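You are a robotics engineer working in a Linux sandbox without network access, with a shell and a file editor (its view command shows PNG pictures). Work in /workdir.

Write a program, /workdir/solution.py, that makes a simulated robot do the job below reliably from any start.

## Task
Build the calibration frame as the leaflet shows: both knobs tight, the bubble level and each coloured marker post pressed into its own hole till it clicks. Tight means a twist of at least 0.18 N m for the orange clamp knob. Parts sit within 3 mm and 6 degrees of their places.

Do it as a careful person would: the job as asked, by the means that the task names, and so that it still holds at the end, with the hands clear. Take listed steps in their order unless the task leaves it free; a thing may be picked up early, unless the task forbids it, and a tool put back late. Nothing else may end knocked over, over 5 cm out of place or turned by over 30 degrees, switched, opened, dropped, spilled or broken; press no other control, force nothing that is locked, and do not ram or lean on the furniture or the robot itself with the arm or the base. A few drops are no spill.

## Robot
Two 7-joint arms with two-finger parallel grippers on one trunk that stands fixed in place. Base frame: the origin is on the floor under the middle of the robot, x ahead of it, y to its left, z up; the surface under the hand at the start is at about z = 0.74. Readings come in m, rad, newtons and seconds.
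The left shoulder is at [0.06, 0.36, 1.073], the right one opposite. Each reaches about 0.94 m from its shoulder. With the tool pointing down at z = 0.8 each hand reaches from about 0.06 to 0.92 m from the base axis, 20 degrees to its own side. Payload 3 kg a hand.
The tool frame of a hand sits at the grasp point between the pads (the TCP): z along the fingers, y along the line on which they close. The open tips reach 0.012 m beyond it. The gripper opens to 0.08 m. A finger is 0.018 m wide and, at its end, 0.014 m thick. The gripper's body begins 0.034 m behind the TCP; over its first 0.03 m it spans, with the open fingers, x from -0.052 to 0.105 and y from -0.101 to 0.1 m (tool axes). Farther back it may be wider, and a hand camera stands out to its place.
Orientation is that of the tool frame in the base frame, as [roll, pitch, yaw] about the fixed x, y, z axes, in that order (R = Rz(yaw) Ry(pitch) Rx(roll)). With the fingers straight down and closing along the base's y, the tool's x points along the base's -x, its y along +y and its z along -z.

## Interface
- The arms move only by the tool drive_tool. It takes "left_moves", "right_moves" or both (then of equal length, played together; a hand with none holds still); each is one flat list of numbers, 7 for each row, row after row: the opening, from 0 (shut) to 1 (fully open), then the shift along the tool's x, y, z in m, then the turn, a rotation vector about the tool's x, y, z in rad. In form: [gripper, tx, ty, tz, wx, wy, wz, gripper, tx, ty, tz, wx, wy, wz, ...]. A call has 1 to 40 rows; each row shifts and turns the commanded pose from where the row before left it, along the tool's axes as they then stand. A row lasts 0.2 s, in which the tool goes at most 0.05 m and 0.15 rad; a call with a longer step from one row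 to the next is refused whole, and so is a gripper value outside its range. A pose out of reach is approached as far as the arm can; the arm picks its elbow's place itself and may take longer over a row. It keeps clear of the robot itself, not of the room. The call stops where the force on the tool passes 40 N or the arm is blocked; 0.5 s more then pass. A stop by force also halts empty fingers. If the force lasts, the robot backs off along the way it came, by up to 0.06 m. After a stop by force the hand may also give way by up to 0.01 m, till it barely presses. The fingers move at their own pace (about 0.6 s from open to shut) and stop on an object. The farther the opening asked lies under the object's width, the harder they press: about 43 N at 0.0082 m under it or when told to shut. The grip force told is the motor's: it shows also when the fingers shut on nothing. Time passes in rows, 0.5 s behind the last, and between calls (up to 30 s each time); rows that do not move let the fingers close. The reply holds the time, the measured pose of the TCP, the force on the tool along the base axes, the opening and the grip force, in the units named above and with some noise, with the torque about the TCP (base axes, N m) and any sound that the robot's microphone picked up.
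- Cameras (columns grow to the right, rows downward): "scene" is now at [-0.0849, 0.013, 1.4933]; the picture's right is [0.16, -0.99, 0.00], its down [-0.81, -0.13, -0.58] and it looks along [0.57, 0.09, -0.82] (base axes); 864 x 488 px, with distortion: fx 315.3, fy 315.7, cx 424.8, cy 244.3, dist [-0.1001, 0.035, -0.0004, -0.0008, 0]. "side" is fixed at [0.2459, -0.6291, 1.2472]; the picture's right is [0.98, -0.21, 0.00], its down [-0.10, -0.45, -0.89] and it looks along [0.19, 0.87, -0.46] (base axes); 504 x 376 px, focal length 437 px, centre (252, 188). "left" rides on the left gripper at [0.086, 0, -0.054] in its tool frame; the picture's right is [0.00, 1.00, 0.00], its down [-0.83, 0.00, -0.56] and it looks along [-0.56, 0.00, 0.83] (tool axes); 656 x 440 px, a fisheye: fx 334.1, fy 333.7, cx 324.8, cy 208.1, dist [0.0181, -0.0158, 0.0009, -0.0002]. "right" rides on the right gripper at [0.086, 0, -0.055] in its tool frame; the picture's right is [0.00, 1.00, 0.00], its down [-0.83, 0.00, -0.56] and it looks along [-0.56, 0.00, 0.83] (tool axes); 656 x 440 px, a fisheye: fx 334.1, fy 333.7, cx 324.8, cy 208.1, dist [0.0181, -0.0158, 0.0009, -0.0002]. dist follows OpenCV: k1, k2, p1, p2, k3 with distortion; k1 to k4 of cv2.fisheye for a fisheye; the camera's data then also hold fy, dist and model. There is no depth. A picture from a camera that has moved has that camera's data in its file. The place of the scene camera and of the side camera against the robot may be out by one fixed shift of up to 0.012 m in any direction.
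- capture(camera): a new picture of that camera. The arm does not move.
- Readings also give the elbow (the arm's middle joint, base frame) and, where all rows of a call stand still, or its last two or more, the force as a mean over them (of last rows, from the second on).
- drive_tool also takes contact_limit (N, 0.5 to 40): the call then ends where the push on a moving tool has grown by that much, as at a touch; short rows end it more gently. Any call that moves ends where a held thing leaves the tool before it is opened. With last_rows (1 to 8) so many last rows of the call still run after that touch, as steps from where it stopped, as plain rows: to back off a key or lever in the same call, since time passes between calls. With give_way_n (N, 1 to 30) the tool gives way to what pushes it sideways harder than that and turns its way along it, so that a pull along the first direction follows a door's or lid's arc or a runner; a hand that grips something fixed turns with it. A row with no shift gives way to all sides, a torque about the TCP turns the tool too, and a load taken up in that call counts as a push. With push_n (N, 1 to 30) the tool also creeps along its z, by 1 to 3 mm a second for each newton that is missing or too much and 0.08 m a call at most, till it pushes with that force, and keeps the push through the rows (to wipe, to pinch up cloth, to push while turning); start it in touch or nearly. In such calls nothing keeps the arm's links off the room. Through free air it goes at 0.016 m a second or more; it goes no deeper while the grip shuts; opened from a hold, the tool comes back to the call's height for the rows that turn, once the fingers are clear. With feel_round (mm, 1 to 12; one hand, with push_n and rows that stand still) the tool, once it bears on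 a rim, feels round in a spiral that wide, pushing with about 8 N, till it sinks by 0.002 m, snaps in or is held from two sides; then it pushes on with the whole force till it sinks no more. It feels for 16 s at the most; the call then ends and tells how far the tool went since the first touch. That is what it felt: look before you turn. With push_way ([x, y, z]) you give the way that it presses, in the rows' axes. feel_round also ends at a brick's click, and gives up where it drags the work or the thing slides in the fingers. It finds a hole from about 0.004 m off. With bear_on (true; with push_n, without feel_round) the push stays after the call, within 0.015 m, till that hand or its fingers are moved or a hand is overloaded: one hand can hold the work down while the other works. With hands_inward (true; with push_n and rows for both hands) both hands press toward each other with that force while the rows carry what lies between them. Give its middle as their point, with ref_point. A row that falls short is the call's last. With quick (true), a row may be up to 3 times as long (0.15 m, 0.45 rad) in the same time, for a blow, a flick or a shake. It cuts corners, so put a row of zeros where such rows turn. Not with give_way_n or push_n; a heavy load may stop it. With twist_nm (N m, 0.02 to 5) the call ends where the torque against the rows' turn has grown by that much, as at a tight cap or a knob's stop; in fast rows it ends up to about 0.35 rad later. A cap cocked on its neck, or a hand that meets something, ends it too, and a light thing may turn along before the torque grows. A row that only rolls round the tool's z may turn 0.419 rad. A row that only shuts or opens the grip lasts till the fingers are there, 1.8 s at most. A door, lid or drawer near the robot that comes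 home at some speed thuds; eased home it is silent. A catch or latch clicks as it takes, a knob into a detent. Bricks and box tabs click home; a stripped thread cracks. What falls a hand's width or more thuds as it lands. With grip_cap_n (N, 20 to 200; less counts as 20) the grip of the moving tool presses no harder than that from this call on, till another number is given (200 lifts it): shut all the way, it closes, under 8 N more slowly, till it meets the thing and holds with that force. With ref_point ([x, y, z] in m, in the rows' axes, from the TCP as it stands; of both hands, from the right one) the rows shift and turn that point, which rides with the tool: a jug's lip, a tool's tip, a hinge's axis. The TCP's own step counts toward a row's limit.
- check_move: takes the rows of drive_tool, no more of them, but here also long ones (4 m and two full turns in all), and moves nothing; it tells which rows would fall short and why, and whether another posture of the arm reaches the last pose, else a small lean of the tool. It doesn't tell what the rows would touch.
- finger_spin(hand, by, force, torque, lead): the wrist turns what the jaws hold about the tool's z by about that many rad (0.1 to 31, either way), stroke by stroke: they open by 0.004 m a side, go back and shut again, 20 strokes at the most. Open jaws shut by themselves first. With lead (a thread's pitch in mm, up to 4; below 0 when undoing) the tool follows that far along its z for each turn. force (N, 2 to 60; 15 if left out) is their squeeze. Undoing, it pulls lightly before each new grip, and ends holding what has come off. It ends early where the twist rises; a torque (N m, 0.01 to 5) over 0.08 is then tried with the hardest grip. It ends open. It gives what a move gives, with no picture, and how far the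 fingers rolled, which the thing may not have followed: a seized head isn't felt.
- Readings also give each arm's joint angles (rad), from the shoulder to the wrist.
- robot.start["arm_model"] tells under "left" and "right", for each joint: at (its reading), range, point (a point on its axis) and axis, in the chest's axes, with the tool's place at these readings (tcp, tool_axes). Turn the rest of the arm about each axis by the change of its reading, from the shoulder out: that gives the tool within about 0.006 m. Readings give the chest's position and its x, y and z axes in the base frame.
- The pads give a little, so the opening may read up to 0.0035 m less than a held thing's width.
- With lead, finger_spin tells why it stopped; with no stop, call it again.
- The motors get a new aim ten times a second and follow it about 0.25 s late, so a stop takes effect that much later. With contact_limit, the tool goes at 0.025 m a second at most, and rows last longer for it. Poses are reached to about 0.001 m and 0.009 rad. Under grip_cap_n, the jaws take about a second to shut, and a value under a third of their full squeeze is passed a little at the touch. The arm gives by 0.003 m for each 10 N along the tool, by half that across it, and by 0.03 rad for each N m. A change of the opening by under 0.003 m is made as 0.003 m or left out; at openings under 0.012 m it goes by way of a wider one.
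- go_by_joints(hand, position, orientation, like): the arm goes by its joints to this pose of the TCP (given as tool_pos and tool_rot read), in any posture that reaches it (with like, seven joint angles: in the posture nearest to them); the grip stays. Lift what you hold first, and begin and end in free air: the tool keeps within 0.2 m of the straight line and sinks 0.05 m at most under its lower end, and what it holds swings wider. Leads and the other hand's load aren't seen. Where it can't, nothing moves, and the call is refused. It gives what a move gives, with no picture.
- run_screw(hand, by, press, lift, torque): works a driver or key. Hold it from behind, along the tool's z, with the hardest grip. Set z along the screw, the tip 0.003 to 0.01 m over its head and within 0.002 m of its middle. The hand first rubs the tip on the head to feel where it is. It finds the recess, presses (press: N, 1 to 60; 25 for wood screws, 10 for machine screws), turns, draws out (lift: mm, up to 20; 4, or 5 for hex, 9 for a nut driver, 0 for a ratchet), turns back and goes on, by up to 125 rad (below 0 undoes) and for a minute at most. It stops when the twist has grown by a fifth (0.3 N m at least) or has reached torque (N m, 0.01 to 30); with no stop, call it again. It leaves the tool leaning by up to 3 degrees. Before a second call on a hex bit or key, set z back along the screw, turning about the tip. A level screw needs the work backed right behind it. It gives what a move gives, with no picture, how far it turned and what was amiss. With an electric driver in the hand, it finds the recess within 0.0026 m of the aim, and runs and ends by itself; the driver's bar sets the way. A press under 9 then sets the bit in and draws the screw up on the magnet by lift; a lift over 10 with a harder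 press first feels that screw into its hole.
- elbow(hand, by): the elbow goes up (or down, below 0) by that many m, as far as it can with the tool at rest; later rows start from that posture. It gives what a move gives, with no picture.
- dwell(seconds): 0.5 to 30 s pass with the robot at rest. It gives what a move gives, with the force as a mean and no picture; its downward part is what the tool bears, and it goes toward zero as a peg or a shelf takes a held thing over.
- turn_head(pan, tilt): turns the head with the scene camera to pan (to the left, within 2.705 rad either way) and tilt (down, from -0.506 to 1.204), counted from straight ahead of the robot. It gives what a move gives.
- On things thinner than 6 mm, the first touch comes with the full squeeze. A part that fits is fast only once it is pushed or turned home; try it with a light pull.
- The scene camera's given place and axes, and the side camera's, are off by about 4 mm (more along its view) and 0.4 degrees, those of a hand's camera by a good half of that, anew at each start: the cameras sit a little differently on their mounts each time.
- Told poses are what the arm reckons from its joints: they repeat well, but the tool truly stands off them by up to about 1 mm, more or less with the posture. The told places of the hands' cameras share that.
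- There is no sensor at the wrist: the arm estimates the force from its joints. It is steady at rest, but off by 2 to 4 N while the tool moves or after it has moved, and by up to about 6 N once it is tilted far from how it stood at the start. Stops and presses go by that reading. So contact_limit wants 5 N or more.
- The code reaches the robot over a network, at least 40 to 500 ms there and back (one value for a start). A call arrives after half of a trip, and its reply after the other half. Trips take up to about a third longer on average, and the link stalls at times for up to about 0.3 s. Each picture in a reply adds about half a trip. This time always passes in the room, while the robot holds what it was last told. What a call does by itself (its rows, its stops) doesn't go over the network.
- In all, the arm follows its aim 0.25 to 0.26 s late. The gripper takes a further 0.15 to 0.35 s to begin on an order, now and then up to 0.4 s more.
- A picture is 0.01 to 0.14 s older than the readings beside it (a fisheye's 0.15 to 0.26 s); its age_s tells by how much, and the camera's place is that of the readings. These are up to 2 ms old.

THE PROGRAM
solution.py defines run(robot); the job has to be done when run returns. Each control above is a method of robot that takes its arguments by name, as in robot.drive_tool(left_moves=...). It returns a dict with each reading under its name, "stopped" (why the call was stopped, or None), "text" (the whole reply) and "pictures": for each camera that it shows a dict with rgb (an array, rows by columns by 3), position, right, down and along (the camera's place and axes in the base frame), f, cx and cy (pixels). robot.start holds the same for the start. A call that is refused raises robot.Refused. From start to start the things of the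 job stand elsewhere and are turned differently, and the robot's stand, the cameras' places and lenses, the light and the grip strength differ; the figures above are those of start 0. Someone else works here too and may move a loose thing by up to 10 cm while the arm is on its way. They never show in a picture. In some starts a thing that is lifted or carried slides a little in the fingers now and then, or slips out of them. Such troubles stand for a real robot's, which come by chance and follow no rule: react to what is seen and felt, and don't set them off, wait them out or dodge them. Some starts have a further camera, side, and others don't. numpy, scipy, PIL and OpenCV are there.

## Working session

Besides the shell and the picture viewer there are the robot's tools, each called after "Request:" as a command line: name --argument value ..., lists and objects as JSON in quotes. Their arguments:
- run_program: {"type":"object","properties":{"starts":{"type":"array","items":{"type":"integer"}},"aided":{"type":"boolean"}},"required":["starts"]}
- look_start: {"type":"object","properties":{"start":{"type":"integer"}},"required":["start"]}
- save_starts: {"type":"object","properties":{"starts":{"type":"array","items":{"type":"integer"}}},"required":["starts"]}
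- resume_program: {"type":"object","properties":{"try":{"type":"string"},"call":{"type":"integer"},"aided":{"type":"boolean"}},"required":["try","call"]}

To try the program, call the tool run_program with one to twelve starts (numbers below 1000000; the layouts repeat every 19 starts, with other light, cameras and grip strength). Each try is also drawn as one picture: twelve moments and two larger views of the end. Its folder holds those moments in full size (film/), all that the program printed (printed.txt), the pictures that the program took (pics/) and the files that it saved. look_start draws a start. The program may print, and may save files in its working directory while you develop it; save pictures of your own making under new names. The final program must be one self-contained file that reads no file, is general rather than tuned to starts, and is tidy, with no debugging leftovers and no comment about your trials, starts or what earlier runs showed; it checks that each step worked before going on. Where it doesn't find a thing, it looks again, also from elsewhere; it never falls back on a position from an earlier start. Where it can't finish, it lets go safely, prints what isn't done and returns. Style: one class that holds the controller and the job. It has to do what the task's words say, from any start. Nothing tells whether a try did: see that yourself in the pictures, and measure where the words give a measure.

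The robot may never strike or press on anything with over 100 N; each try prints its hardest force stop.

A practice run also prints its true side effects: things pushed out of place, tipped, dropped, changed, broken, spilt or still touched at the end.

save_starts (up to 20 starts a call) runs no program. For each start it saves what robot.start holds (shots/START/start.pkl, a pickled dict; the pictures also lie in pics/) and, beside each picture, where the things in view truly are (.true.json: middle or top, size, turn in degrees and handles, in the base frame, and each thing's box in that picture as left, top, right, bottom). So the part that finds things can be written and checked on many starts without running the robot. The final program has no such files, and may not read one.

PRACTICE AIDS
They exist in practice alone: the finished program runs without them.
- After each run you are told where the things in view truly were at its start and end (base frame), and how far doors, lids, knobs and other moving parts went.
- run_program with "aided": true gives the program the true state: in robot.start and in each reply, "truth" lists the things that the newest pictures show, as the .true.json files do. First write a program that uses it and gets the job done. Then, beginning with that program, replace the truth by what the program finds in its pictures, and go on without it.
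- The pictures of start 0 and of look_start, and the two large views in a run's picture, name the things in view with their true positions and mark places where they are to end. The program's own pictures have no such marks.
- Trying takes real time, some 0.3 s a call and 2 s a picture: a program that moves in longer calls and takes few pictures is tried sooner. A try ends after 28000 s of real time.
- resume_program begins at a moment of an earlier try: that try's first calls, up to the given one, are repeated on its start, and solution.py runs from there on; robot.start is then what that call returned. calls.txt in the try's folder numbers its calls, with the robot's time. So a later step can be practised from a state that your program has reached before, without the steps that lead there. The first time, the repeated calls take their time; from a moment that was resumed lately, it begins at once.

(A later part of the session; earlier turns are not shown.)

```bash
cd /workdir; ls; ls dev; wc -l dev/*.py; cat dev/a_model.py
```

```text
dev
pics
runs
shots
solution.py
start0
truth.txt
a_model.py
b_vision.py
base.py
cam.py
g1.py
g2.py
g3.py
g4.py
geo.py
par1.pkl
par2.pkl
par3.pkl
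t1.py
t2.py
t3.py
t4.py
tools.py
  341 dev/a_model.py
  314 dev/b_vision.py
   88 dev/base.py
   40 dev/cam.py
   14 dev/g1.py
   35 dev/g2.py
   13 dev/g3.py
   20 dev/g4.py
   73 dev/geo.py
   17 dev/t1.py
   13 dev/t2.py
   15 dev/t3.py
   17 dev/t4.py
   44 dev/tools.py
 1044 total
"""Builds the calibration frame: corner piece, two arms, two knobs, bubble level and five posts.

The hand cameras find every part by fitting a model of it to their pictures. The corner piece is
put where both arms can work on the whole frame, and the parts follow in the leaflet's order.
Lengths are in metres, angles in radians, and poses are 4 x 4 matrices.
"""
from collections import namedtuple
from functools import lru_cache
from itertools import product
from types import SimpleNamespace

import cv2
import numpy as np
from scipy.ndimage import distance_transform_edt, gaussian_filter1d
from scipy.spatial import cKDTree
from scipy.spatial.transform import Rotation

TABLE = 0.74
HANDS = ("left", "right")
SIDE = {"left": 1, "right": -1}
OTHER = {"left": "right", "right": "left"}
EX, EY, EZ = np.eye(3)
SAME = np.eye(4)


# ---------------------------------------------------------------- poses

def pose(place=(0, 0, 0), turn=(0, 0, 0)):
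    """A pose from a place and either a rotation vector or a matrix of axes."""
    out = np.eye(4)
    turn = np.asarray(turn, float)
    out[:3, :3] = turn if turn.ndim == 2 else cv2.Rodrigues(turn)[0]
    out[:3, 3] = place
    return out


def flat(x, y, z, yaw=0.0):
    """Level poses; the arguments may be arrays."""
    x, y, z, yaw = np.broadcast_arrays(x, y, z, yaw)
    out = np.tile(SAME, x.shape + (1, 1))
    out[..., 0, 0] = out[..., 1, 1] = np.cos(yaw)
    out[..., 0, 1], out[..., 1, 0] = -np.sin(yaw), np.sin(yaw)
    out[..., :3, 3] = np.stack([x, y, z], -1)
    return out


def inverse(frames):
    return np.linalg.inv(frames)


def moved(frames, shift):
    out = frames.copy()
    out[..., :3, 3] += shift
    return out


def carry(frames, points):
    """Points given in one or many frames, in the axes those frames are given in."""
    points = np.asarray(points, float)
    origins = frames[..., :3, 3] if points.ndim == 1 else frames[..., None, :3, 3]
    return points @ np.swapaxes(frames[..., :3, :3], -1, -2) + origins


def turn_of(frame):
    return Rotation.from_matrix(frame[:3, :3]).as_rotvec()


def yaw_of(frames):
    return np.arctan2(frames[..., 1, 0], frames[..., 0, 0])


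def norm(vectors):
    return np.sqrt(np.square(vectors).sum(-1))


def unit(vectors):
    return vectors / (norm(vectors)[..., None] + 1e-12)


def wrap(angle):
    return (angle + np.pi) % (2 * np.pi) - np.pi


def ramp(value, zero, one):
    return np.clip((value - zero) / (one - zero), 0, 1)


def grid(*axes):
    return np.stack(np.meshgrid(*axes, indexing="ij"), -1).reshape(-1, len(axes))


def spokes(count, first=0.0, last=2 * np.pi):
    angles = first + (np.arange(count) + 0.5) * (last - first) / count
    return np.stack([np.cos(angles), np.sin(angles), 0 * angles], 1)


# ---------------------------------------------------------------- solids

Solid = namedtuple("Solid", "kind centre half colour")
ROUND_AXES = {"box": 0, "rod": 2, "ball": 3}


def box(x, y, z, colour=None):
    limits = np.sort([x, y, z], axis=1)
    return Solid("box", limits.mean(1), np.diff(limits)[:, 0] / 2, colour)


def rod(radius, low, high, colour=None, x=0.0, y=0.0):
    half = np.array([radius, radius, (high - low) / 2])
    return Solid("rod", np.array([x, y, (low + high) / 2]), half, colour)


def ball(radius, z, colour=None):
    return Solid("ball", z * EZ, np.full(3, radius), colour)


def span(solid, eye, rays, grow):
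    """Where the rays from the eye enter and leave the solid; they miss it if not near < far."""
    start, half, axes = eye - solid.centre, solid.half + grow, ROUND_AXES[solid.kind]
    rays = np.where(np.abs(rays) < 1e-9, 1e-9, rays)
    low, high = (-half - start) / rays, (half - start) / rays
    near, far = np.minimum(low, high).max(-1), np.maximum(low, high).min(-1)
    if axes:
        rays, start = rays[..., :axes], start[:axes]
        a, b = (rays * rays).sum(-1), rays @ start
        root = np.sqrt(np.maximum(b * b - a * (start @ start - half[0] ** 2), 0))
        near, far = np.maximum(near, (-b - root) / a), np.minimum(far, (-b + root) / a)
    return near, far


def hidden(points, eye, blockers, grow=0.0015):
    """Which points lie behind one of the (pose, solids) blockers as seen from the eye."""
    out = np.zeros(points.shape[:-1], bool)
    for frame, solids in blockers:
        start, rays = (eye - frame[:3, 3]) @ frame[:3, :3], (points - eye) @ frame[:3, :3]
        for solid in solids:
            near, far = span(solid, start, rays, grow)
            out |= (near < far) & (near < 1) & (near > 0)
    return out


def distance(solid, points):
    """Distance of points from the solid, zero inside it."""
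    offset = np.abs(points - solid.centre)
    if solid.kind == "ball":
        return np.maximum(norm(offset) - solid.half[0], 0)
    if solid.kind == "rod":
        offset = np.stack([norm(offset[..., :2]), offset[..., 2]], -1)
    return norm(np.maximum(offset - solid.half[-offset.shape[-1]:], 0))


def skin(solid, pitch, grow=0.0):
    """Points on the surface of the solid."""
    half, axes = solid.half + grow, ROUND_AXES[solid.kind]
    points = grid(*(np.linspace(-h, h, int(2 * h / pitch) + 2) for h in half))
    points = points[np.isclose(np.abs(points), half).any(1)]
    if axes:
        points[:, :axes] = unit(points[:, :axes]) * np.abs(points[:, :axes]).max(1, keepdims=True)
    return points + solid.centre


# ---------------------------------------------------------------- the kit

Mark = namedtuple("Mark", "colour points along outward")
Probe = namedtuple("Probe", "colour points inside")
Shape = namedtuple("Shape", "solids marks probes rests")

PLATE, SOCKET_TOP, BAR_TOP, STUD_TOP = 0.014, 0.022, 0.026, 0.037
DOWEL, STUD, BAR_START, BAR_HALF = 0.037, 0.069, 0.024, 0.013
KNOB_HEIGHT, LEVEL_HEIGHT = 0.013, 0.020
PIN, COLLAR, BALL = 0.0095, 0.026, 0.0095
RACK_TOP, RACK_HOLES = 0.014, 0.048 * np.arange(-2, 3)
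ARMS = {"long arm": (0.245, 0.0), "short arm": (0.175, np.pi / 2)}
KNOBS = {"first knob": "long arm", "second knob": "short arm"}
POSTS = {"green post": ("short arm", 0.118, 0.058), "red post": ("short arm", 0.158, 0.093),
         "yellow post": ("long arm", 0.175, 0.070), "white post": ("long arm", 0.125, 0.081),
         "blue post": ("long arm", 0.228, 0.106)}
STEPS = (("long arm",), ("short arm",), tuple(KNOBS), ("level",), ("green post", "red post"),
         ("yellow post", "white post", "blue post"))
PARTS = sum(STEPS, ())
LEAFLETS = ("leaflet", "other leaflet")


def circle(colour, centre, radius, directions, side=1):
    """A level arc with the colour inside it, or outside it if side is -1."""
    return Mark(colour, centre + radius * directions, np.cross(EZ, directions), side * directions)


def line(colour, start, end, outward):
    """A straight edge with the colour on the side away from outward."""
    start, end = np.array(start, float), np.array(end, float)
    count = int(np.clip(norm(end - start) / 0.003, 3, 30))
    points = start + np.linspace(0.06, 0.94, count)[:, None] * (end - start)
    return Mark(colour, points, np.tile(unit(end - start), (count, 1)), np.tile(outward, (count, 1)))


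def outline(colour, corners, z):
    corners = np.array([(x, y, z) for x, y in corners])
    return [line(colour, a, b, np.cross(unit(b - a), EZ)) for a, b in zip(corners, np.roll(corners, -1, 0))]


def patch(colour, points):
    """Points that have to show the colour."""
    return Probe(colour, np.array(points, float)[:, None], True)


def halo(colour, marks, every, gap):
    """Places beside the edges that must not show the colour both at their top and on the table."""
    points = np.vstack([(mark.points + gap * mark.outward)[every // 3::every] for mark in marks])
    return Probe(colour, np.stack([points, points * (1, 1, 0)], 1), False)


def colour_of(post):
    return post.split()[0].replace("white", "grey")


def corner_shape():
    solids = [box((-0.025, 0.086), (-0.025, 0.025), (0, PLATE)), box((-0.025, 0.025), (0.025, 0.086), (0, PLATE)),
              box((0.025, 0.0375), (0.025, 0.0375), (0, PLATE)), rod(0.0185, PLATE, SOCKET_TOP)]
    for x, y in np.eye(2):
        solids += [rod(0.003, PLATE, SOCKET_TOP, None, x * DOWEL, y * DOWEL),
                   rod(0.003, PLATE, STUD_TOP, None, x * STUD, y * STUD)]
    marks = outline("grey", [(-0.025, -0.025), (0.086, -0.025), (0.086, 0.025), (0.05, 0.025),
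                             (0.025, 0.05), (0.025, 0.086), (-0.025, 0.086)], PLATE)
    leg = grid((0.019, 0.05, 0.08, -0.019), (0.019, -0.019), [PLATE])
    probes = [patch("grey", np.vstack([leg, leg[2:6, [1, 0, 2]]])), halo("grey", marks, 8, 0.006)]
    return Shape(solids, marks, probes, [SAME])


def arm_shape(name):
    end, wide = ARMS[name][0], (-BAR_HALF, BAR_HALF)
    solids = [box((BAR_START, end), wide, (PLATE, BAR_TOP), "black"),
              box((0.089, 0.101), wide, (0, PLATE)), box((end - 0.013, end - 0.001), wide, (0, PLATE))]
    marks, rings = [], []
    for post, (arm, x, _) in POSTS.items():
        if arm == name:
            centre = np.array([x, 0, BAR_TOP])
            ends = np.vstack([spokes(8, -0.8, 0.8), -spokes(8, -0.8, 0.8)])
            marks += [circle("bright", centre, 0.0084, spokes(28), -1), circle("bright", centre, 0.0107, ends)]
            rings.append(patch(colour_of(post), centre + 0.0095 * spokes(6)))
    bar = grid(np.roll(np.linspace(BAR_START + 0.006, end - 0.004, 7), -2), (-0.007, 0.007), [0.02])
    sides = outline("black", [(BAR_START, -BAR_HALF), (end, -BAR_HALF), (end, BAR_HALF), (BAR_START, BAR_HALF)], BAR_TOP)
    rests = [SAME] + [pose(BAR_HALF * EZ, roll * EX) for roll in (-np.pi / 2, np.pi / 2)]
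    return Shape(solids, marks, [patch("black", bar), halo("black", sides, 5, 0.006)] + rings, rests)


def post_shape(name):
    length, colour = POSTS[name][2], colour_of(name)
    solids = [rod(0.0073, PIN, COLLAR, colour), rod(0.004, COLLAR, length - 2 * BALL + 0.001, colour),
              ball(BALL, length - BALL, "grey"), rod(0.0028, 0, PIN)]
    body = np.r_[0.018, 0.013, 0.023, np.linspace(0.03, length - 0.024, 3)]
    around = 0.016 * spokes(6) + (COLLAR + length - 2 * BALL) / 2 * EZ
    probes = [patch(colour, body[:, None] * EZ), patch("grey", (length - BALL) * EZ + 0.005 * spokes(4)),
              Probe(colour, around[:, None], False)]
    slope = (BALL - 0.0073) / (length - BALL - PIN)
    return Shape(solids, [], probes, [pose((0.0073 - slope * PIN) * EZ, (np.pi / 2 - slope) * EY)])


def knob_shape():
    top = KNOB_HEIGHT * EZ
    probes = [patch("orange", top + 0.009 * spokes(8)), halo("orange", [circle("", top, 0.0137, spokes(8))], 1, 0.005)]
    return Shape([rod(0.0137, 0, KNOB_HEIGHT, "orange")], [circle("black", top, 0.0031, spokes(12))], probes, [SAME])


def level_shape():
    vial = circle("lime", LEVEL_HEIGHT * EZ, 0.0105, spokes(36))
    probes = [patch("lime", LEVEL_HEIGHT * EZ + 0.007 * spokes(8)), halo("lime", [vial], 4, 0.005)]
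    return Shape([rod(0.013, 0, LEVEL_HEIGHT)], [vial], probes, [SAME])


def rack_shape():
    sides = outline("wood", [(-0.128, -0.019), (0.128, -0.019), (0.128, 0.019), (-0.128, 0.019)], RACK_TOP)
    probes = [patch("wood", grid((0.024, -0.122, -0.072, 0.072, 0.122), (-0.012, 0.012), [RACK_TOP])),
              halo("wood", sides, 6, 0.006)]
    return Shape([box((-0.128, 0.128), (-0.019, 0.019), (0, RACK_TOP), "wood")], [], probes, [SAME])


def leaflet_shape():
    """The sheet stands along z of its own frame and rests leaning back."""
    marks = [line("grey", (0, y, 0), (0, y + 0.14, 0), -EZ) for y in (-0.21, -0.07, 0.07)]
    marks += [line("grey", (0, y, 0), (0, y, 0.12), np.sign(y) * EY) for y in (-0.21, 0.21)]
    margin = np.vstack([grid([0], np.roll(np.linspace(-0.2, 0.2, 9), 5), [0.01]), grid([0], (-0.2, 0.2), (0.06, 0.12))])
    before = grid([-0.007], np.linspace(-0.2, 0.2, 9), [-0.01])
    beside = grid([0], (-0.222, 0.222), (0.003, 0.02))
    probes = [patch("grey", margin), patch("table", before), Probe("grey", beside[:, None], False)]
    return Shape([box((0, 0.004), (-0.21, 0.21), (0, 0.33))], marks, probes, [pose(turn=0.61 * EY)])


SHAPES = {"corner": corner_shape(), "level": level_shape(), "rack": rack_shape(),
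          **{name: arm_shape(name) for name in ARMS}, **{name: knob_shape() for name in KNOBS},
          **{name: post_shape(name) for name in POSTS}, **{name: leaflet_shape() for name in LEAFLETS}}


@lru_cache(None)
def cloud(name, pitch=0.005):
    return np.vstack([skin(solid, pitch) for solid in SHAPES[name].solids])


@lru_cache(None)
def middle_of(name):
    return cloud(name).mean(0) if name in ARMS or name == "corner" else cloud(name).mean(0) * EZ


def base_of(name):
    """The part that this one is fitted to."""
    return POSTS[name][0] if name in POSTS else "corner"


def seat_of(name):
    """Where a part belongs, in the frame of the part it is fitted to."""
    if name in ARMS:
        return flat(0, 0, 0, ARMS[name][1])
    if name in POSTS:
        return pose((POSTS[name][1], 0, BAR_TOP - PIN))
    if name in KNOBS:
        return seat_of(KNOBS[name]) @ pose((STUD, 0, BAR_TOP))
    return pose(PLATE * EZ)


def assembled(corner, names=PARTS):
    """The poses of the corner piece and of these parts once they are fitted."""
    poses = {"corner": corner}
    for name in PARTS:
        poses[name] = poses[base_of(name)] @ seat_of(name)
    return {name: poses[name] for name in ("corner", *names)}


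def finger_solids(opening):
    solids = []
    for side in (-1, 1):
        gap = side * opening / 2
        solids += [box((-0.009, 0.009), (gap, gap + side * 0.014), (-0.005, 0.012)),
                   box((-0.01, 0.01), (gap + side * 0.008, gap + side * 0.021), (-0.015, -0.005)),
                   box((-0.011, 0.011), (gap + side * 0.011, gap + side * 0.027), (-0.034, -0.015))]
    return solids


PALM = [box((-0.021, 0.021), (-0.104, 0.104), (-0.05, -0.034)), box((-0.031, 0.031), (-0.104, 0.104), (-0.125, -0.05)),
        box((-0.053, -0.02), (-0.019, 0.019), (-0.083, -0.043)), box((-0.047, 0.047), (-0.09, 0.09), (-0.165, -0.105)),
        rod(0.055, -0.3, -0.165)]
CAMERA = [box((0.07, 0.112), (-0.017, 0.017), (-0.082, -0.046)), box((0.025, 0.08), (-0.006, 0.006), (-0.098, -0.066))]
```

```bash
cd /workdir; cat dev/b_vision.py; cat dev/tools.py; cat dev/t4.py
```

```text
# ---------------------------------------------------------------- pictures

def project(view, points):
    """Pixels of base-frame points in a fisheye view."""
    local = (points - view.eye[:3, 3]) @ view.eye[:3, :3]
    radius = norm(local[..., :2]) + 1e-12
    angle = np.arctan2(radius, local[..., 2])
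    bent = angle * np.polyval(view.lens, np.minimum(angle * angle, 2))
    return local[..., :2] * (bent / radius)[..., None] * view.focal + view.middle


def rays_of(view, pixels):
    offset = (pixels - view.middle) / view.focal
    bent = angle = norm(offset) + 1e-12
    for _ in range(4):
        angle = bent / np.polyval(view.lens, angle * angle)
    rays = np.concatenate([offset * (np.sin(angle) / bent)[..., None], np.cos(angle)[..., None]], -1)
    return rays @ view.eye[:3, :3].T


def sample(image, pixels, how=cv2.INTER_LINEAR):
    places = pixels.astype(np.float32).reshape(len(pixels), -1, 2)
    return cv2.remap(image, places, None, how).reshape(pixels.shape[:-1])


def free_pixels(view, blockers):
    """1 where the view reaches the table's level past the blockers, else 0."""
    rows, columns = view.size
    pixels = np.stack(np.meshgrid(np.arange(0, columns, 4), np.arange(0, rows, 4)), -1) + 1.5
    eye, rays = view.eye[:3, 3], rays_of(view, pixels)
    points = eye + rays * ((TABLE - eye[2]) / np.minimum(rays[..., 2], -0.05))[..., None]
    free = ~hidden(points, eye, blockers, 0.002) & (norm(pixels - view.middle) < 1.02 * view.focal[0])
    return cv2.resize(free.astype(np.float32), (columns, rows), interpolation=cv2.INTER_NEAREST)


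def table_colour(pixels):
    """The commonest colour among the brighter pixels."""
    pixels = pixels[pixels.mean(1) >= 0.25 * np.percentile(pixels.mean(1), 90)] + 1e-4
    tint = np.log(pixels[:, ::2] / pixels[:, 1:2])
    middle = np.median(tint, 0)
    for reach in (0.25, 0.15, 0.1):
        gaps = norm(tint - middle)
        near = gaps <= max(reach, gaps.min())
        middle = np.median(tint[near], 0)
    return np.median(pixels[near], 0)


def make_view(picture, mount, fix, opening):
    """A hand camera's picture with its geometry and with its colours told against the table top."""
    told = pose(picture["position"], np.stack([picture[k] for k in ("right", "down", "along")], 1))
    view = SimpleNamespace(eye=told @ fix, tool=told @ inverse(mount), size=picture["rgb"].shape[:2],
                           focal=np.array([picture["f"], picture["fy"]]), lens=[*picture["dist"][::-1], 1.0],
                           middle=np.array([picture["cx"], picture["cy"]]))
    view.blockers = [(view.tool, PALM[:2] + finger_solids(opening))]
    view.free = free_pixels(view, view.blockers)
    light = cv2.GaussianBlur((picture["rgb"].astype(np.float32) / 255) ** 2.2, (0, 0), 0.7)
    light /= table_colour(light[::4, ::4][view.free[::4, ::4] > 0])
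    level = light.mean(-1)
    r, g, b = np.moveaxis((light + 0.02) / (3 * level[..., None] + 0.06), -1, 0)
    view.edges = {"bright": light.max(-1), "black": -level, "grey": 2 * (b - r), "red": 2 * (r - g),
                  "orange": 2 * (r - b), "wood": 2 * (r - b), "green": 3 * (g - r), "yellow": 2 - 6 * b,
                  "blue": 2 * (b - r), "lime": 2 * (g - b)}
    lit = ramp(level, 0.08, 0.2)
    view.colours = {"table": ramp(np.abs(b - r) + np.abs(g - 1 / 3), 0.08, 0.045) * ramp(level, 0.15, 0.3),
                    "black": ramp(level, 0.2, 0.08),
                    "grey": ramp(b - r, 0.035, 0.08) * ramp(b, 0.65, 0.55) * ramp(g, 0.38, 0.34) * lit,
                    "orange": ramp(r - g, 0.12, 0.24) * ramp(g, 0.32, 0.29) * ramp(g, 0.13, 0.18) * lit,
                    "red": ramp(r - g, 0.25, 0.45) * ramp(g, 0.22, 0.17),
                    "yellow": ramp(g - b, 0.15, 0.28) * ramp(r - g, 0, 0.05) * ramp(g, 0.355, 0.385),
                    "lime": ramp(g - r, 0.02, 0.1) * ramp(r - b, -0.02, 0.04) * ramp(level, 0.25, 0.45),
                    "green": ramp(g - r, 0.15, 0.3) * ramp(g - b, 0.08, 0.2) * ramp(r, 0.3, 0.25),
                    "blue": ramp(b - g, 0.18, 0.35),
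                    "wood": ramp(r - b, 0.12, 0.2) * ramp(np.abs(g - 0.335), 0.06, 0.035)}
    return view


def block(view, poses):
    """Takes what these things hide out of the view."""
    blockers = [(frame, SHAPES[name].solids) for name, frame in poses.items()]
    view.blockers = view.blockers + blockers
    view.free = view.free * free_pixels(view, blockers)


# ---------------------------------------------------------------- searching by colour

def shown(views, probe, frames):
    """The share of a probe's visible points that look as they should, for each of the frames."""
    count, heights = probe.points.shape[:2]
    points = carry(frames, probe.points.reshape(-1, 3)).reshape(-1, count, heights, 3)
    total = weight = 0
    for view in views:
        pixels = project(view, points)
        free, value = (sample(image, pixels).min(-1) for image in (view.free, view.colours[probe.colour]))
        total = total + (free * (value if probe.inside else 1 - value)).sum(-1)
        weight = weight + free.sum(-1)
    return (total + (0.03 if probe.inside else 0.06) * count) / (weight + 0.12 * count)


def likeness(views, name, frames):
    """From 0 to 1, how well the part's colours match the pictures at each of the frames."""
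    body, second, *others = (shown(views, probe, frames) for probe in SHAPES[name].probes)
    if name in ARMS:
        return body * second * (0.6 + 0.4 * np.mean(others, 0))
    return body * np.prod([second, *others], 0) ** (1 / (1 + len(others)))


def search(views, name, cells, count=3):
    """The likeliest resting poses of a thing among the table's cells, best first."""
    shape, found = SHAPES[name], []
    key = shape.probes[0]._replace(points=shape.probes[0].points[:1])
    size = norm(np.ptp(cloud(name), axis=0))
    pitch = np.clip(size / 20, 0.005, 0.015)
    yaws = np.arange(0, 2 * np.pi, min(3 * pitch / size, 0.26))
    if name in KNOBS or name == "level":
        yaws = np.zeros(1)
    elif name in LEAFLETS:
        yaws = np.linspace(-0.7, 0.7, 15)
    for rest in shape.rests:
        rest = moved(rest, -carry(rest, key.points[0, 0]) * (1, 1, 0))

        def frames(states):
            return flat(states[:, 0], states[:, 1], TABLE, states[:, 2]) @ rest

        heat = np.concatenate([shown(views, key, frames(part)) for part in np.array_split(cells * (1, 1, 0), 4)])
        seeds = cells[np.argsort(-heat)[:np.count_nonzero(heat > 0.3)], :2]
        seeds = seeds[np.sort(np.unique(np.round(seeds / pitch), axis=0, return_index=True)[1])[:500]]
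        if not len(seeds):
            continue
        states = np.c_[np.repeat(seeds, len(yaws), 0), np.tile(yaws, len(seeds))]
        scores = likeness(views[::1 + (len(states) * len(views) > 40000)], name, frames(states))
        for _ in range(2 * count):
            state = states[scores.argmax()]
            scores[(norm(states[:, :2] - state[:2]) < 3 * pitch) & (np.abs(wrap(states[:, 2] - state[2])) < 0.5)] = -1
            for step in pitch * np.array([1, 0.7, 0.5, 0.3, 0.15]):
                tries = state + grid(*[(0, -step, step)] * 3) * (1, 1, 2 / size * (len(yaws) > 1))
                values = likeness(views, name, frames(tries))
                state = tries[values.argmax()]
            found.append((values.max(), frames(state[None])[0]))
    return [frame for _, frame in sorted(found, key=lambda entry: -entry[0])[:count]]


# ---------------------------------------------------------------- fitting edges

def silhouette(solid, eye):
    """The outline of one solid as seen from the eye, all in the frame of its part."""
    sight, half, marks = eye - solid.centre, solid.half, []
    if solid.kind == "ball":
        axis, slant = unit(sight), min(half[0] / norm(sight), 1)
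        across = unit(np.cross(axis, np.eye(3)[np.abs(axis).argmin()]))
        ring = spokes(36) @ np.stack([across, np.cross(axis, across), axis])
        outward = ring * np.sqrt(1 - slant ** 2) + axis * slant
        return [Mark(solid.colour, solid.centre + half[0] * outward, np.cross(axis, ring), outward)]
    if solid.kind == "rod":
        facing = np.arctan2(sight[1], sight[0])
        wide = np.arccos(min(half[0] / (norm(sight[:2]) + 1e-9), 1))
        for end in (-1, 1):
            limits = (wide, 2 * np.pi - wide) if end * sight[2] > half[2] else (-wide, wide)
            ring = spokes(int(np.ptp(limits) * 5) + 1, *np.add(limits, facing))
            rim = circle(solid.colour, solid.centre + end * half[2] * EZ, half[0], ring)
            marks.append(rim._replace(outward=unit(ring + end * EZ)))
            if wide > 0.3:
                outward = spokes(1, facing + end * wide, facing + end * wide)[0]
                middle = solid.centre + half[0] * outward
                marks.append(line(solid.colour, middle - half[2] * EZ, middle + half[2] * EZ, outward))
        return marks
    for axis, signs in product((0, 1), product((-1, 1), repeat=2)):
        others = [1 - axis, 2]
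        if (sight[others] * signs > half[others]).sum() == 1:
            outward = np.zeros(3)
            outward[others] = signs
            middle, reach = solid.centre + outward * half, np.eye(3)[axis] * (half - 0.002)
            marks.append(line(solid.colour, middle - reach, middle + reach, unit(outward)))
    return marks


def visible_edges(name, eye):
    """The marks and outlines of a part that its own body neither hides nor backs."""
    shape, marks = SHAPES[name], []
    for mark in shape.marks:
        if name in LEAFLETS or eye[2] > mark.points[0, 2]:
            above = [solid for solid in shape.solids if solid.centre[2] - solid.half[2] > mark.points[0, 2] - 1e-6]
            marks.append((mark, ~hidden(mark.points, eye, [(SAME, above if name == "corner" else [])])))
    for solid in shape.solids:
        for mark in silhouette(solid, eye) if solid.colour else []:
            keep = np.ones(len(mark.points), bool)
            for other in shape.solids:
                near, far = span(other, eye, mark.points - eye, 0.0008)
                keep &= (near >= far) | (other is solid)
            marks.append((mark, keep))
    return [Mark(mark.colour, *(part[keep] for part in mark[1:])) for mark, keep in marks if keep.any()]


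def find_edges(view, name, frame, reach, blockers):
    """Pairs each visible edge point of the part with the strongest step across it in the picture.

    Each row holds the point, its gap from the step in pixels, how that gap grows as the point
    moves, the step's strength and the number of its colour.
    """
    rows, steps = [np.zeros((0, 9))], np.arange(-reach - 2, reach + 2.01, 0.5)
    for mark in visible_edges(name, carry(inverse(frame), view.eye[:3, 3])):
        points = carry(frame, mark.points)
        pixels, *shifted = project(view, points + 1e-4 * np.eye(4, 3, -1)[:, None])
        flow = np.stack([(other - pixels) / 1e-4 for other in shifted], -1)
        along, outward = ((flow @ (ways @ frame[:3, :3].T)[..., None])[..., 0] for ways in mark[2:])
        normals = unit(along)[:, ::-1] * (1, -1)
        normals *= np.sign((normals * outward).sum(1, keepdims=True))
        profile = sample(view.edges[mark.colour], pixels[:, None] + steps[:, None] * normals[:, None], cv2.INTER_CUBIC)
        slope = -2 * gaussian_filter1d(profile, 1.5, axis=1, order=1)[:, 3:-3]
        best = (slope * (1 - 0.4 * (steps[3:-3] / reach) ** 2))[:, 1:-1].argmax(1) + 1
        before, top, after = (slope[np.arange(len(best)), best + k] for k in (-1, 0, 1))
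        peak = np.clip(0.25 * (before - after) / np.minimum(before - 2 * top + after, -1e-9), -1, 1)
        strength = 0.7 * ramp(top, 0.008, 0.05) if mark.colour == "grey" else ramp(top, 0.008, 0.1)
        inside = (pixels > 4).all(1) & (pixels < np.array(view.size[::-1]) - 5).all(1)
        inside &= norm(pixels - view.middle) < 1.02 * view.focal[0]
        rows.append(np.c_[points, -steps[3:-3][best] - peak, (normals[:, None] @ flow)[:, 0], strength,
                          np.full(len(best), list(view.edges).index(mark.colour))][inside])
    rows = np.vstack(rows)
    return rows[~hidden(rows[:, :3], view.eye[:3, 3], view.blockers + blockers)]


def motion_slopes(edges, centre):
    """How the edges' gaps grow with a shift of their part and with a turn of it about the centre."""
    return np.hstack([edges[:, 4:7], np.cross(edges[:, :3] - centre, edges[:, 4:7])])


def solve(edges, slopes, state, slack, reach):
    """One robust least-squares step; each colour's edges may also lie a little in or out."""
    kinds = edges[:, 8:] == np.unique(edges[:, 8])
    gaps, slopes = edges[:, 3] - slopes @ state, np.hstack([slopes, kinds])
    values, prior = np.r_[state, np.zeros(kinds.shape[1])], np.eye(slopes.shape[1]) / 0.4 ** 2
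    prior[:len(state), :len(state)] = np.linalg.inv(slack)
    for scale in np.geomspace(reach, max(0.5, reach / 6), 6):
        weighted = slopes.T * edges[:, 7] / (1 + ((gaps + slopes @ values) / scale) ** 2)
        values = np.linalg.solve(weighted @ slopes + prior, -weighted @ gaps)
    return values[:len(state)], (np.abs(gaps + slopes @ values) < 1.2) & (edges[:, 7] > 0.15)


def displaced(frame, centre, state):
    return pose(centre + state[:3], state[3:]) @ pose(-centre) @ frame


def spread(shifts, turns, axes=SAME[:3, :3]):
    """The covariance of a pose that may shift and turn by so much along and about the axes."""
    both = np.kron(np.eye(2), axes)
    return both @ np.diag(np.square([*shifts, *turns])) @ both.T


def fit(views, name, start, slack, blockers=(), reaches=(8, 4, 2), centre=None):
    """Refines a part's pose on its edges, within the slack, and tells the share of them that was found."""
    centre = carry(start, middle_of(name)) if centre is None else centre
    state, good = np.zeros(6), []
    for reach in reaches:
        frame = displaced(start, centre, state)
        edges = np.vstack([find_edges(view, name, frame, reach, list(blockers)) for view in views])
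        if len(edges) < 12:
            return start, 0.0
        state, good = solve(edges, motion_slopes(edges, centre + state[:3]), state, slack, reach)
    return displaced(start, centre, state), good.mean()


RESTING = spread((0.004, 0.004, 0.0002), (0.002, 0.002, 0.08))


def calibrate(views, poses):
    """The error of a hand camera's mount that makes its views agree on the resting parts."""
    names = list(poses)
    centres = [carry(poses[name], middle_of(name)) for name in names]
    slack = np.kron(np.eye(len(names) + 1), RESTING)
    slack[:6, :6] = spread([0.0025] * 3, [0.006] * 3)
    state, eyes = np.zeros(len(slack)), [view.eye for view in views]
    for reach in (6, 4, 2, 2):
        found, slopes = [], []
        for (k, name), view in product(enumerate(names), views):
            own = slice(6 * k + 6, 6 * k + 12)
            edges = find_edges(view, name, displaced(poses[name], centres[k], state[own]), reach, [])
            rows = np.zeros((len(edges), len(state)))
            rows[:, :6] = -motion_slopes(edges, view.eye[:3, 3]) @ np.kron(np.eye(2), view.eye[:3, :3])
            rows[:, own] = motion_slopes(edges, centres[k])
            found.append(edges)
            slopes.append(rows)
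        state, _ = solve(np.vstack(found), np.vstack(slopes), state, slack, reach)
        for view, eye in zip(views, eyes):
            view.eye = eye @ pose(state[:3], state[3:6])
    return pose(state[:3], state[3:6])


# ---------------------------------------------------------------- the table top

CELL, ORIGIN, EXTENT = 0.005, np.array([0.15, -0.85]), (200, 340)
CELLS = np.c_[ORIGIN + CELL * grid(*map(np.arange, EXTENT)), np.full(np.prod(EXTENT), TABLE)]


def chart(views):
    """Which cells show the bare table, and how far each cell lies inside the table's outline."""
    total = weight = 0
    for view in views:
        pixels = project(view, CELLS.reshape(*EXTENT, 3))
        free = sample(view.free, pixels)
        total, weight = total + free * sample(view.colours["table"], pixels), weight + free
    bare = total > 0.4 * weight + 0.1
    solid = cv2.morphologyEx((total > 0.7 * weight + 0.1).astype(np.uint8), cv2.MORPH_OPEN, np.ones((5, 5)))
    contours, _ = cv2.findContours(solid, cv2.RETR_EXTERNAL, cv2.CHAIN_APPROX_SIMPLE)
    top = np.zeros(EXTENT, np.uint8)
    if contours:
        cv2.fillConvexPoly(top, cv2.convexHull(max(contours, key=cv2.contourArea)), 1)
    return bare, CELL * distance_transform_edt(top)


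def read_map(values, points, pitch=CELL):
    """The values of a map of the table under these points."""
    index = np.rint((points[..., :2] - ORIGIN) / pitch).astype(int)
    return values[np.clip(index[..., 0], 0, values.shape[0] - 1), np.clip(index[..., 1], 0, values.shape[1] - 1)]
import glob,pickle,sys
src=''.join(open('/workdir/dev/'+f).read() for f in sorted(__import__('os').listdir('/workdir/dev')) if f[1]=='_' and f[0] in 'abcd' and f.endswith('.py'))
exec(src)
np.set_printoptions(precision=4,suppress=True,linewidth=200)
def mount_of(start,h):
    p=start['pictures'][h]; told=pose(p['position'],np.stack([p[k] for k in ('right','down','along')],1))
    return inverse(pose(start[h+'_tool_pos'],Rotation.from_euler('xyz',start[h+'_tool_rot']).as_matrix()))@told
def lv(f,mount,fix=np.eye(4)):
    r=pickle.load(open(f,'rb')); h,p=list(r['pictures'].items())[0]
    v=make_view(p,mount,fix,r['last'][h+'_opening']); v.rgb=p['rgb']; v.truth=r.get('truth'); return v
def gam(im,g=0.6): return (255*(im/255.)**g).astype('uint8')
def sheet(ims,n,f):
    ims=list(ims)
    while len(ims)%n: ims.append(ims[0]*0)
    cv2.imwrite('/workdir/pics/'+f+'.png',np.vstack([np.hstack(ims[i:i+n]) for i in range(0,len(ims),n)])[:,:,::-1])
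def draw(v,items,k=2,blockers=[]):
    im=cv2.resize(gam(v.rgb),None,fx=k,fy=k,interpolation=cv2.INTER_CUBIC)
    for name,T in items:
        e=find_edges(v,name,T,2,[(t,SHAPES[n].solids) for n,t in items if n!=name]+blockers)
        for u,w in zip(project(v,e[:,:3]),e[:,7]):
            cv2.circle(im,tuple(int(round(x)) for x in (u+0.5)*k-0.5),1,(255,0,255) if w>0.15 else (0,255,255),-1)
    return np.ascontiguousarray(im[::-1,::-1])
def show(T): return np.round(np.r_[T[:3,3]*1000,np.degrees(turn_of(T))],2)
def survey_of(n,fix=None):
    st,out=pickle.load(open(glob.glob('/workdir/runs/019_start%d/survey.pkl'%n)[0],'rb')); vs=[]; truth={}
    for h,p,last,t in out:
        v=make_view(p,mount_of(st,h),np.eye(4) if fix is None else fix[h],last[h+'_opening']); v.rgb=p['rgb']; v.side=h; vs.append(v)
        for x in t: truth[x['name'],tuple(x['centre'])]=x
    return vs,list(truth.values())
def true_poses(truth):
    out={}; k=0
    for t in truth:
        n,c,a=t['name'],np.array(t['centre']),np.radians(t['yaw'])
        base=flat(c[0],c[1],TABLE,a)
        if 'corner' in n: out['corner']=base@pose((-0.0305,-0.0305,0))
        elif 'frame arm' in n: out[n.split()[0]+' arm']=base@pose((-(ARMS[n.split()[0]+' arm'][0]+BAR_START)/2,0,0))
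        elif 'knob' in n and k<2: out[list(KNOBS)[k]]=base; k+=1
        elif 'level' in n: out['level']=base
        elif 'post' in n:
            m=n.split()[0]+' post'
            out[m]=flat(c[0],c[1],c[2]-POSTS[m][2]/2) if t['tilt']<20 else flat(c[0],c[1],TABLE,a+np.pi)@pose((-POSTS[m][2]/2,0,0))@SHAPES[m].rests[0]
        elif 'calibration' in n: out['leaflet']=flat(c[0],c[1],TABLE,a+np.pi/2)@pose((-0.0965,0,0))@SHAPES['leaflet'].rests[0]
    if 'blue' in out: out['rack']=flat(out['blue'][0,3]-0.048,out['blue'][1,3],TABLE)
    return out
exec(open('/workdir/dev/tools.py').read())
import time
ims=[]
for n in map(int,sys.argv[1:]):
    t0=time.time(); vs,truth=survey_of(n); P=true_poses(truth); t1=time.time()
    bare,depth=chart(vs); cells=CELLS[(depth.ravel()>0)&(CELLS[:,0]<1.0)]
    ims.append(np.dstack([bare*255,(depth>0)*120,bare*0]).astype('uint8')[::-1,::-1])
    out=[]
    for name in ['leaflet','rack','corner','long arm','short arm','first knob','level','green post','yellow post']:
        t=time.time(); fr=search(vs,name,cells,4); r=[]
        for f in fr:
            g,q=fit(vs,name,f,RESTING); L=likeness(vs,name,g[None])[0]
            ref=[P[k] for k in (KNOBS if name in KNOBS else [name]) if k in P]
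            e=min([norm(carry(g,middle_of(name))-carry(x,middle_of(name))) for x in ref]+[9]) if name not in LEAFLETS else min([norm(g[:3,3]-x[:3,3]) for x in ref]+[9])
            r.append('%.2f/%.2f/%d'%(L,q,min(e*1000,999)))
        print(n,name.ljust(11),'%.1fs'%(time.time()-t),'  '.join(r))
sheet(ims,4,'chart')
```

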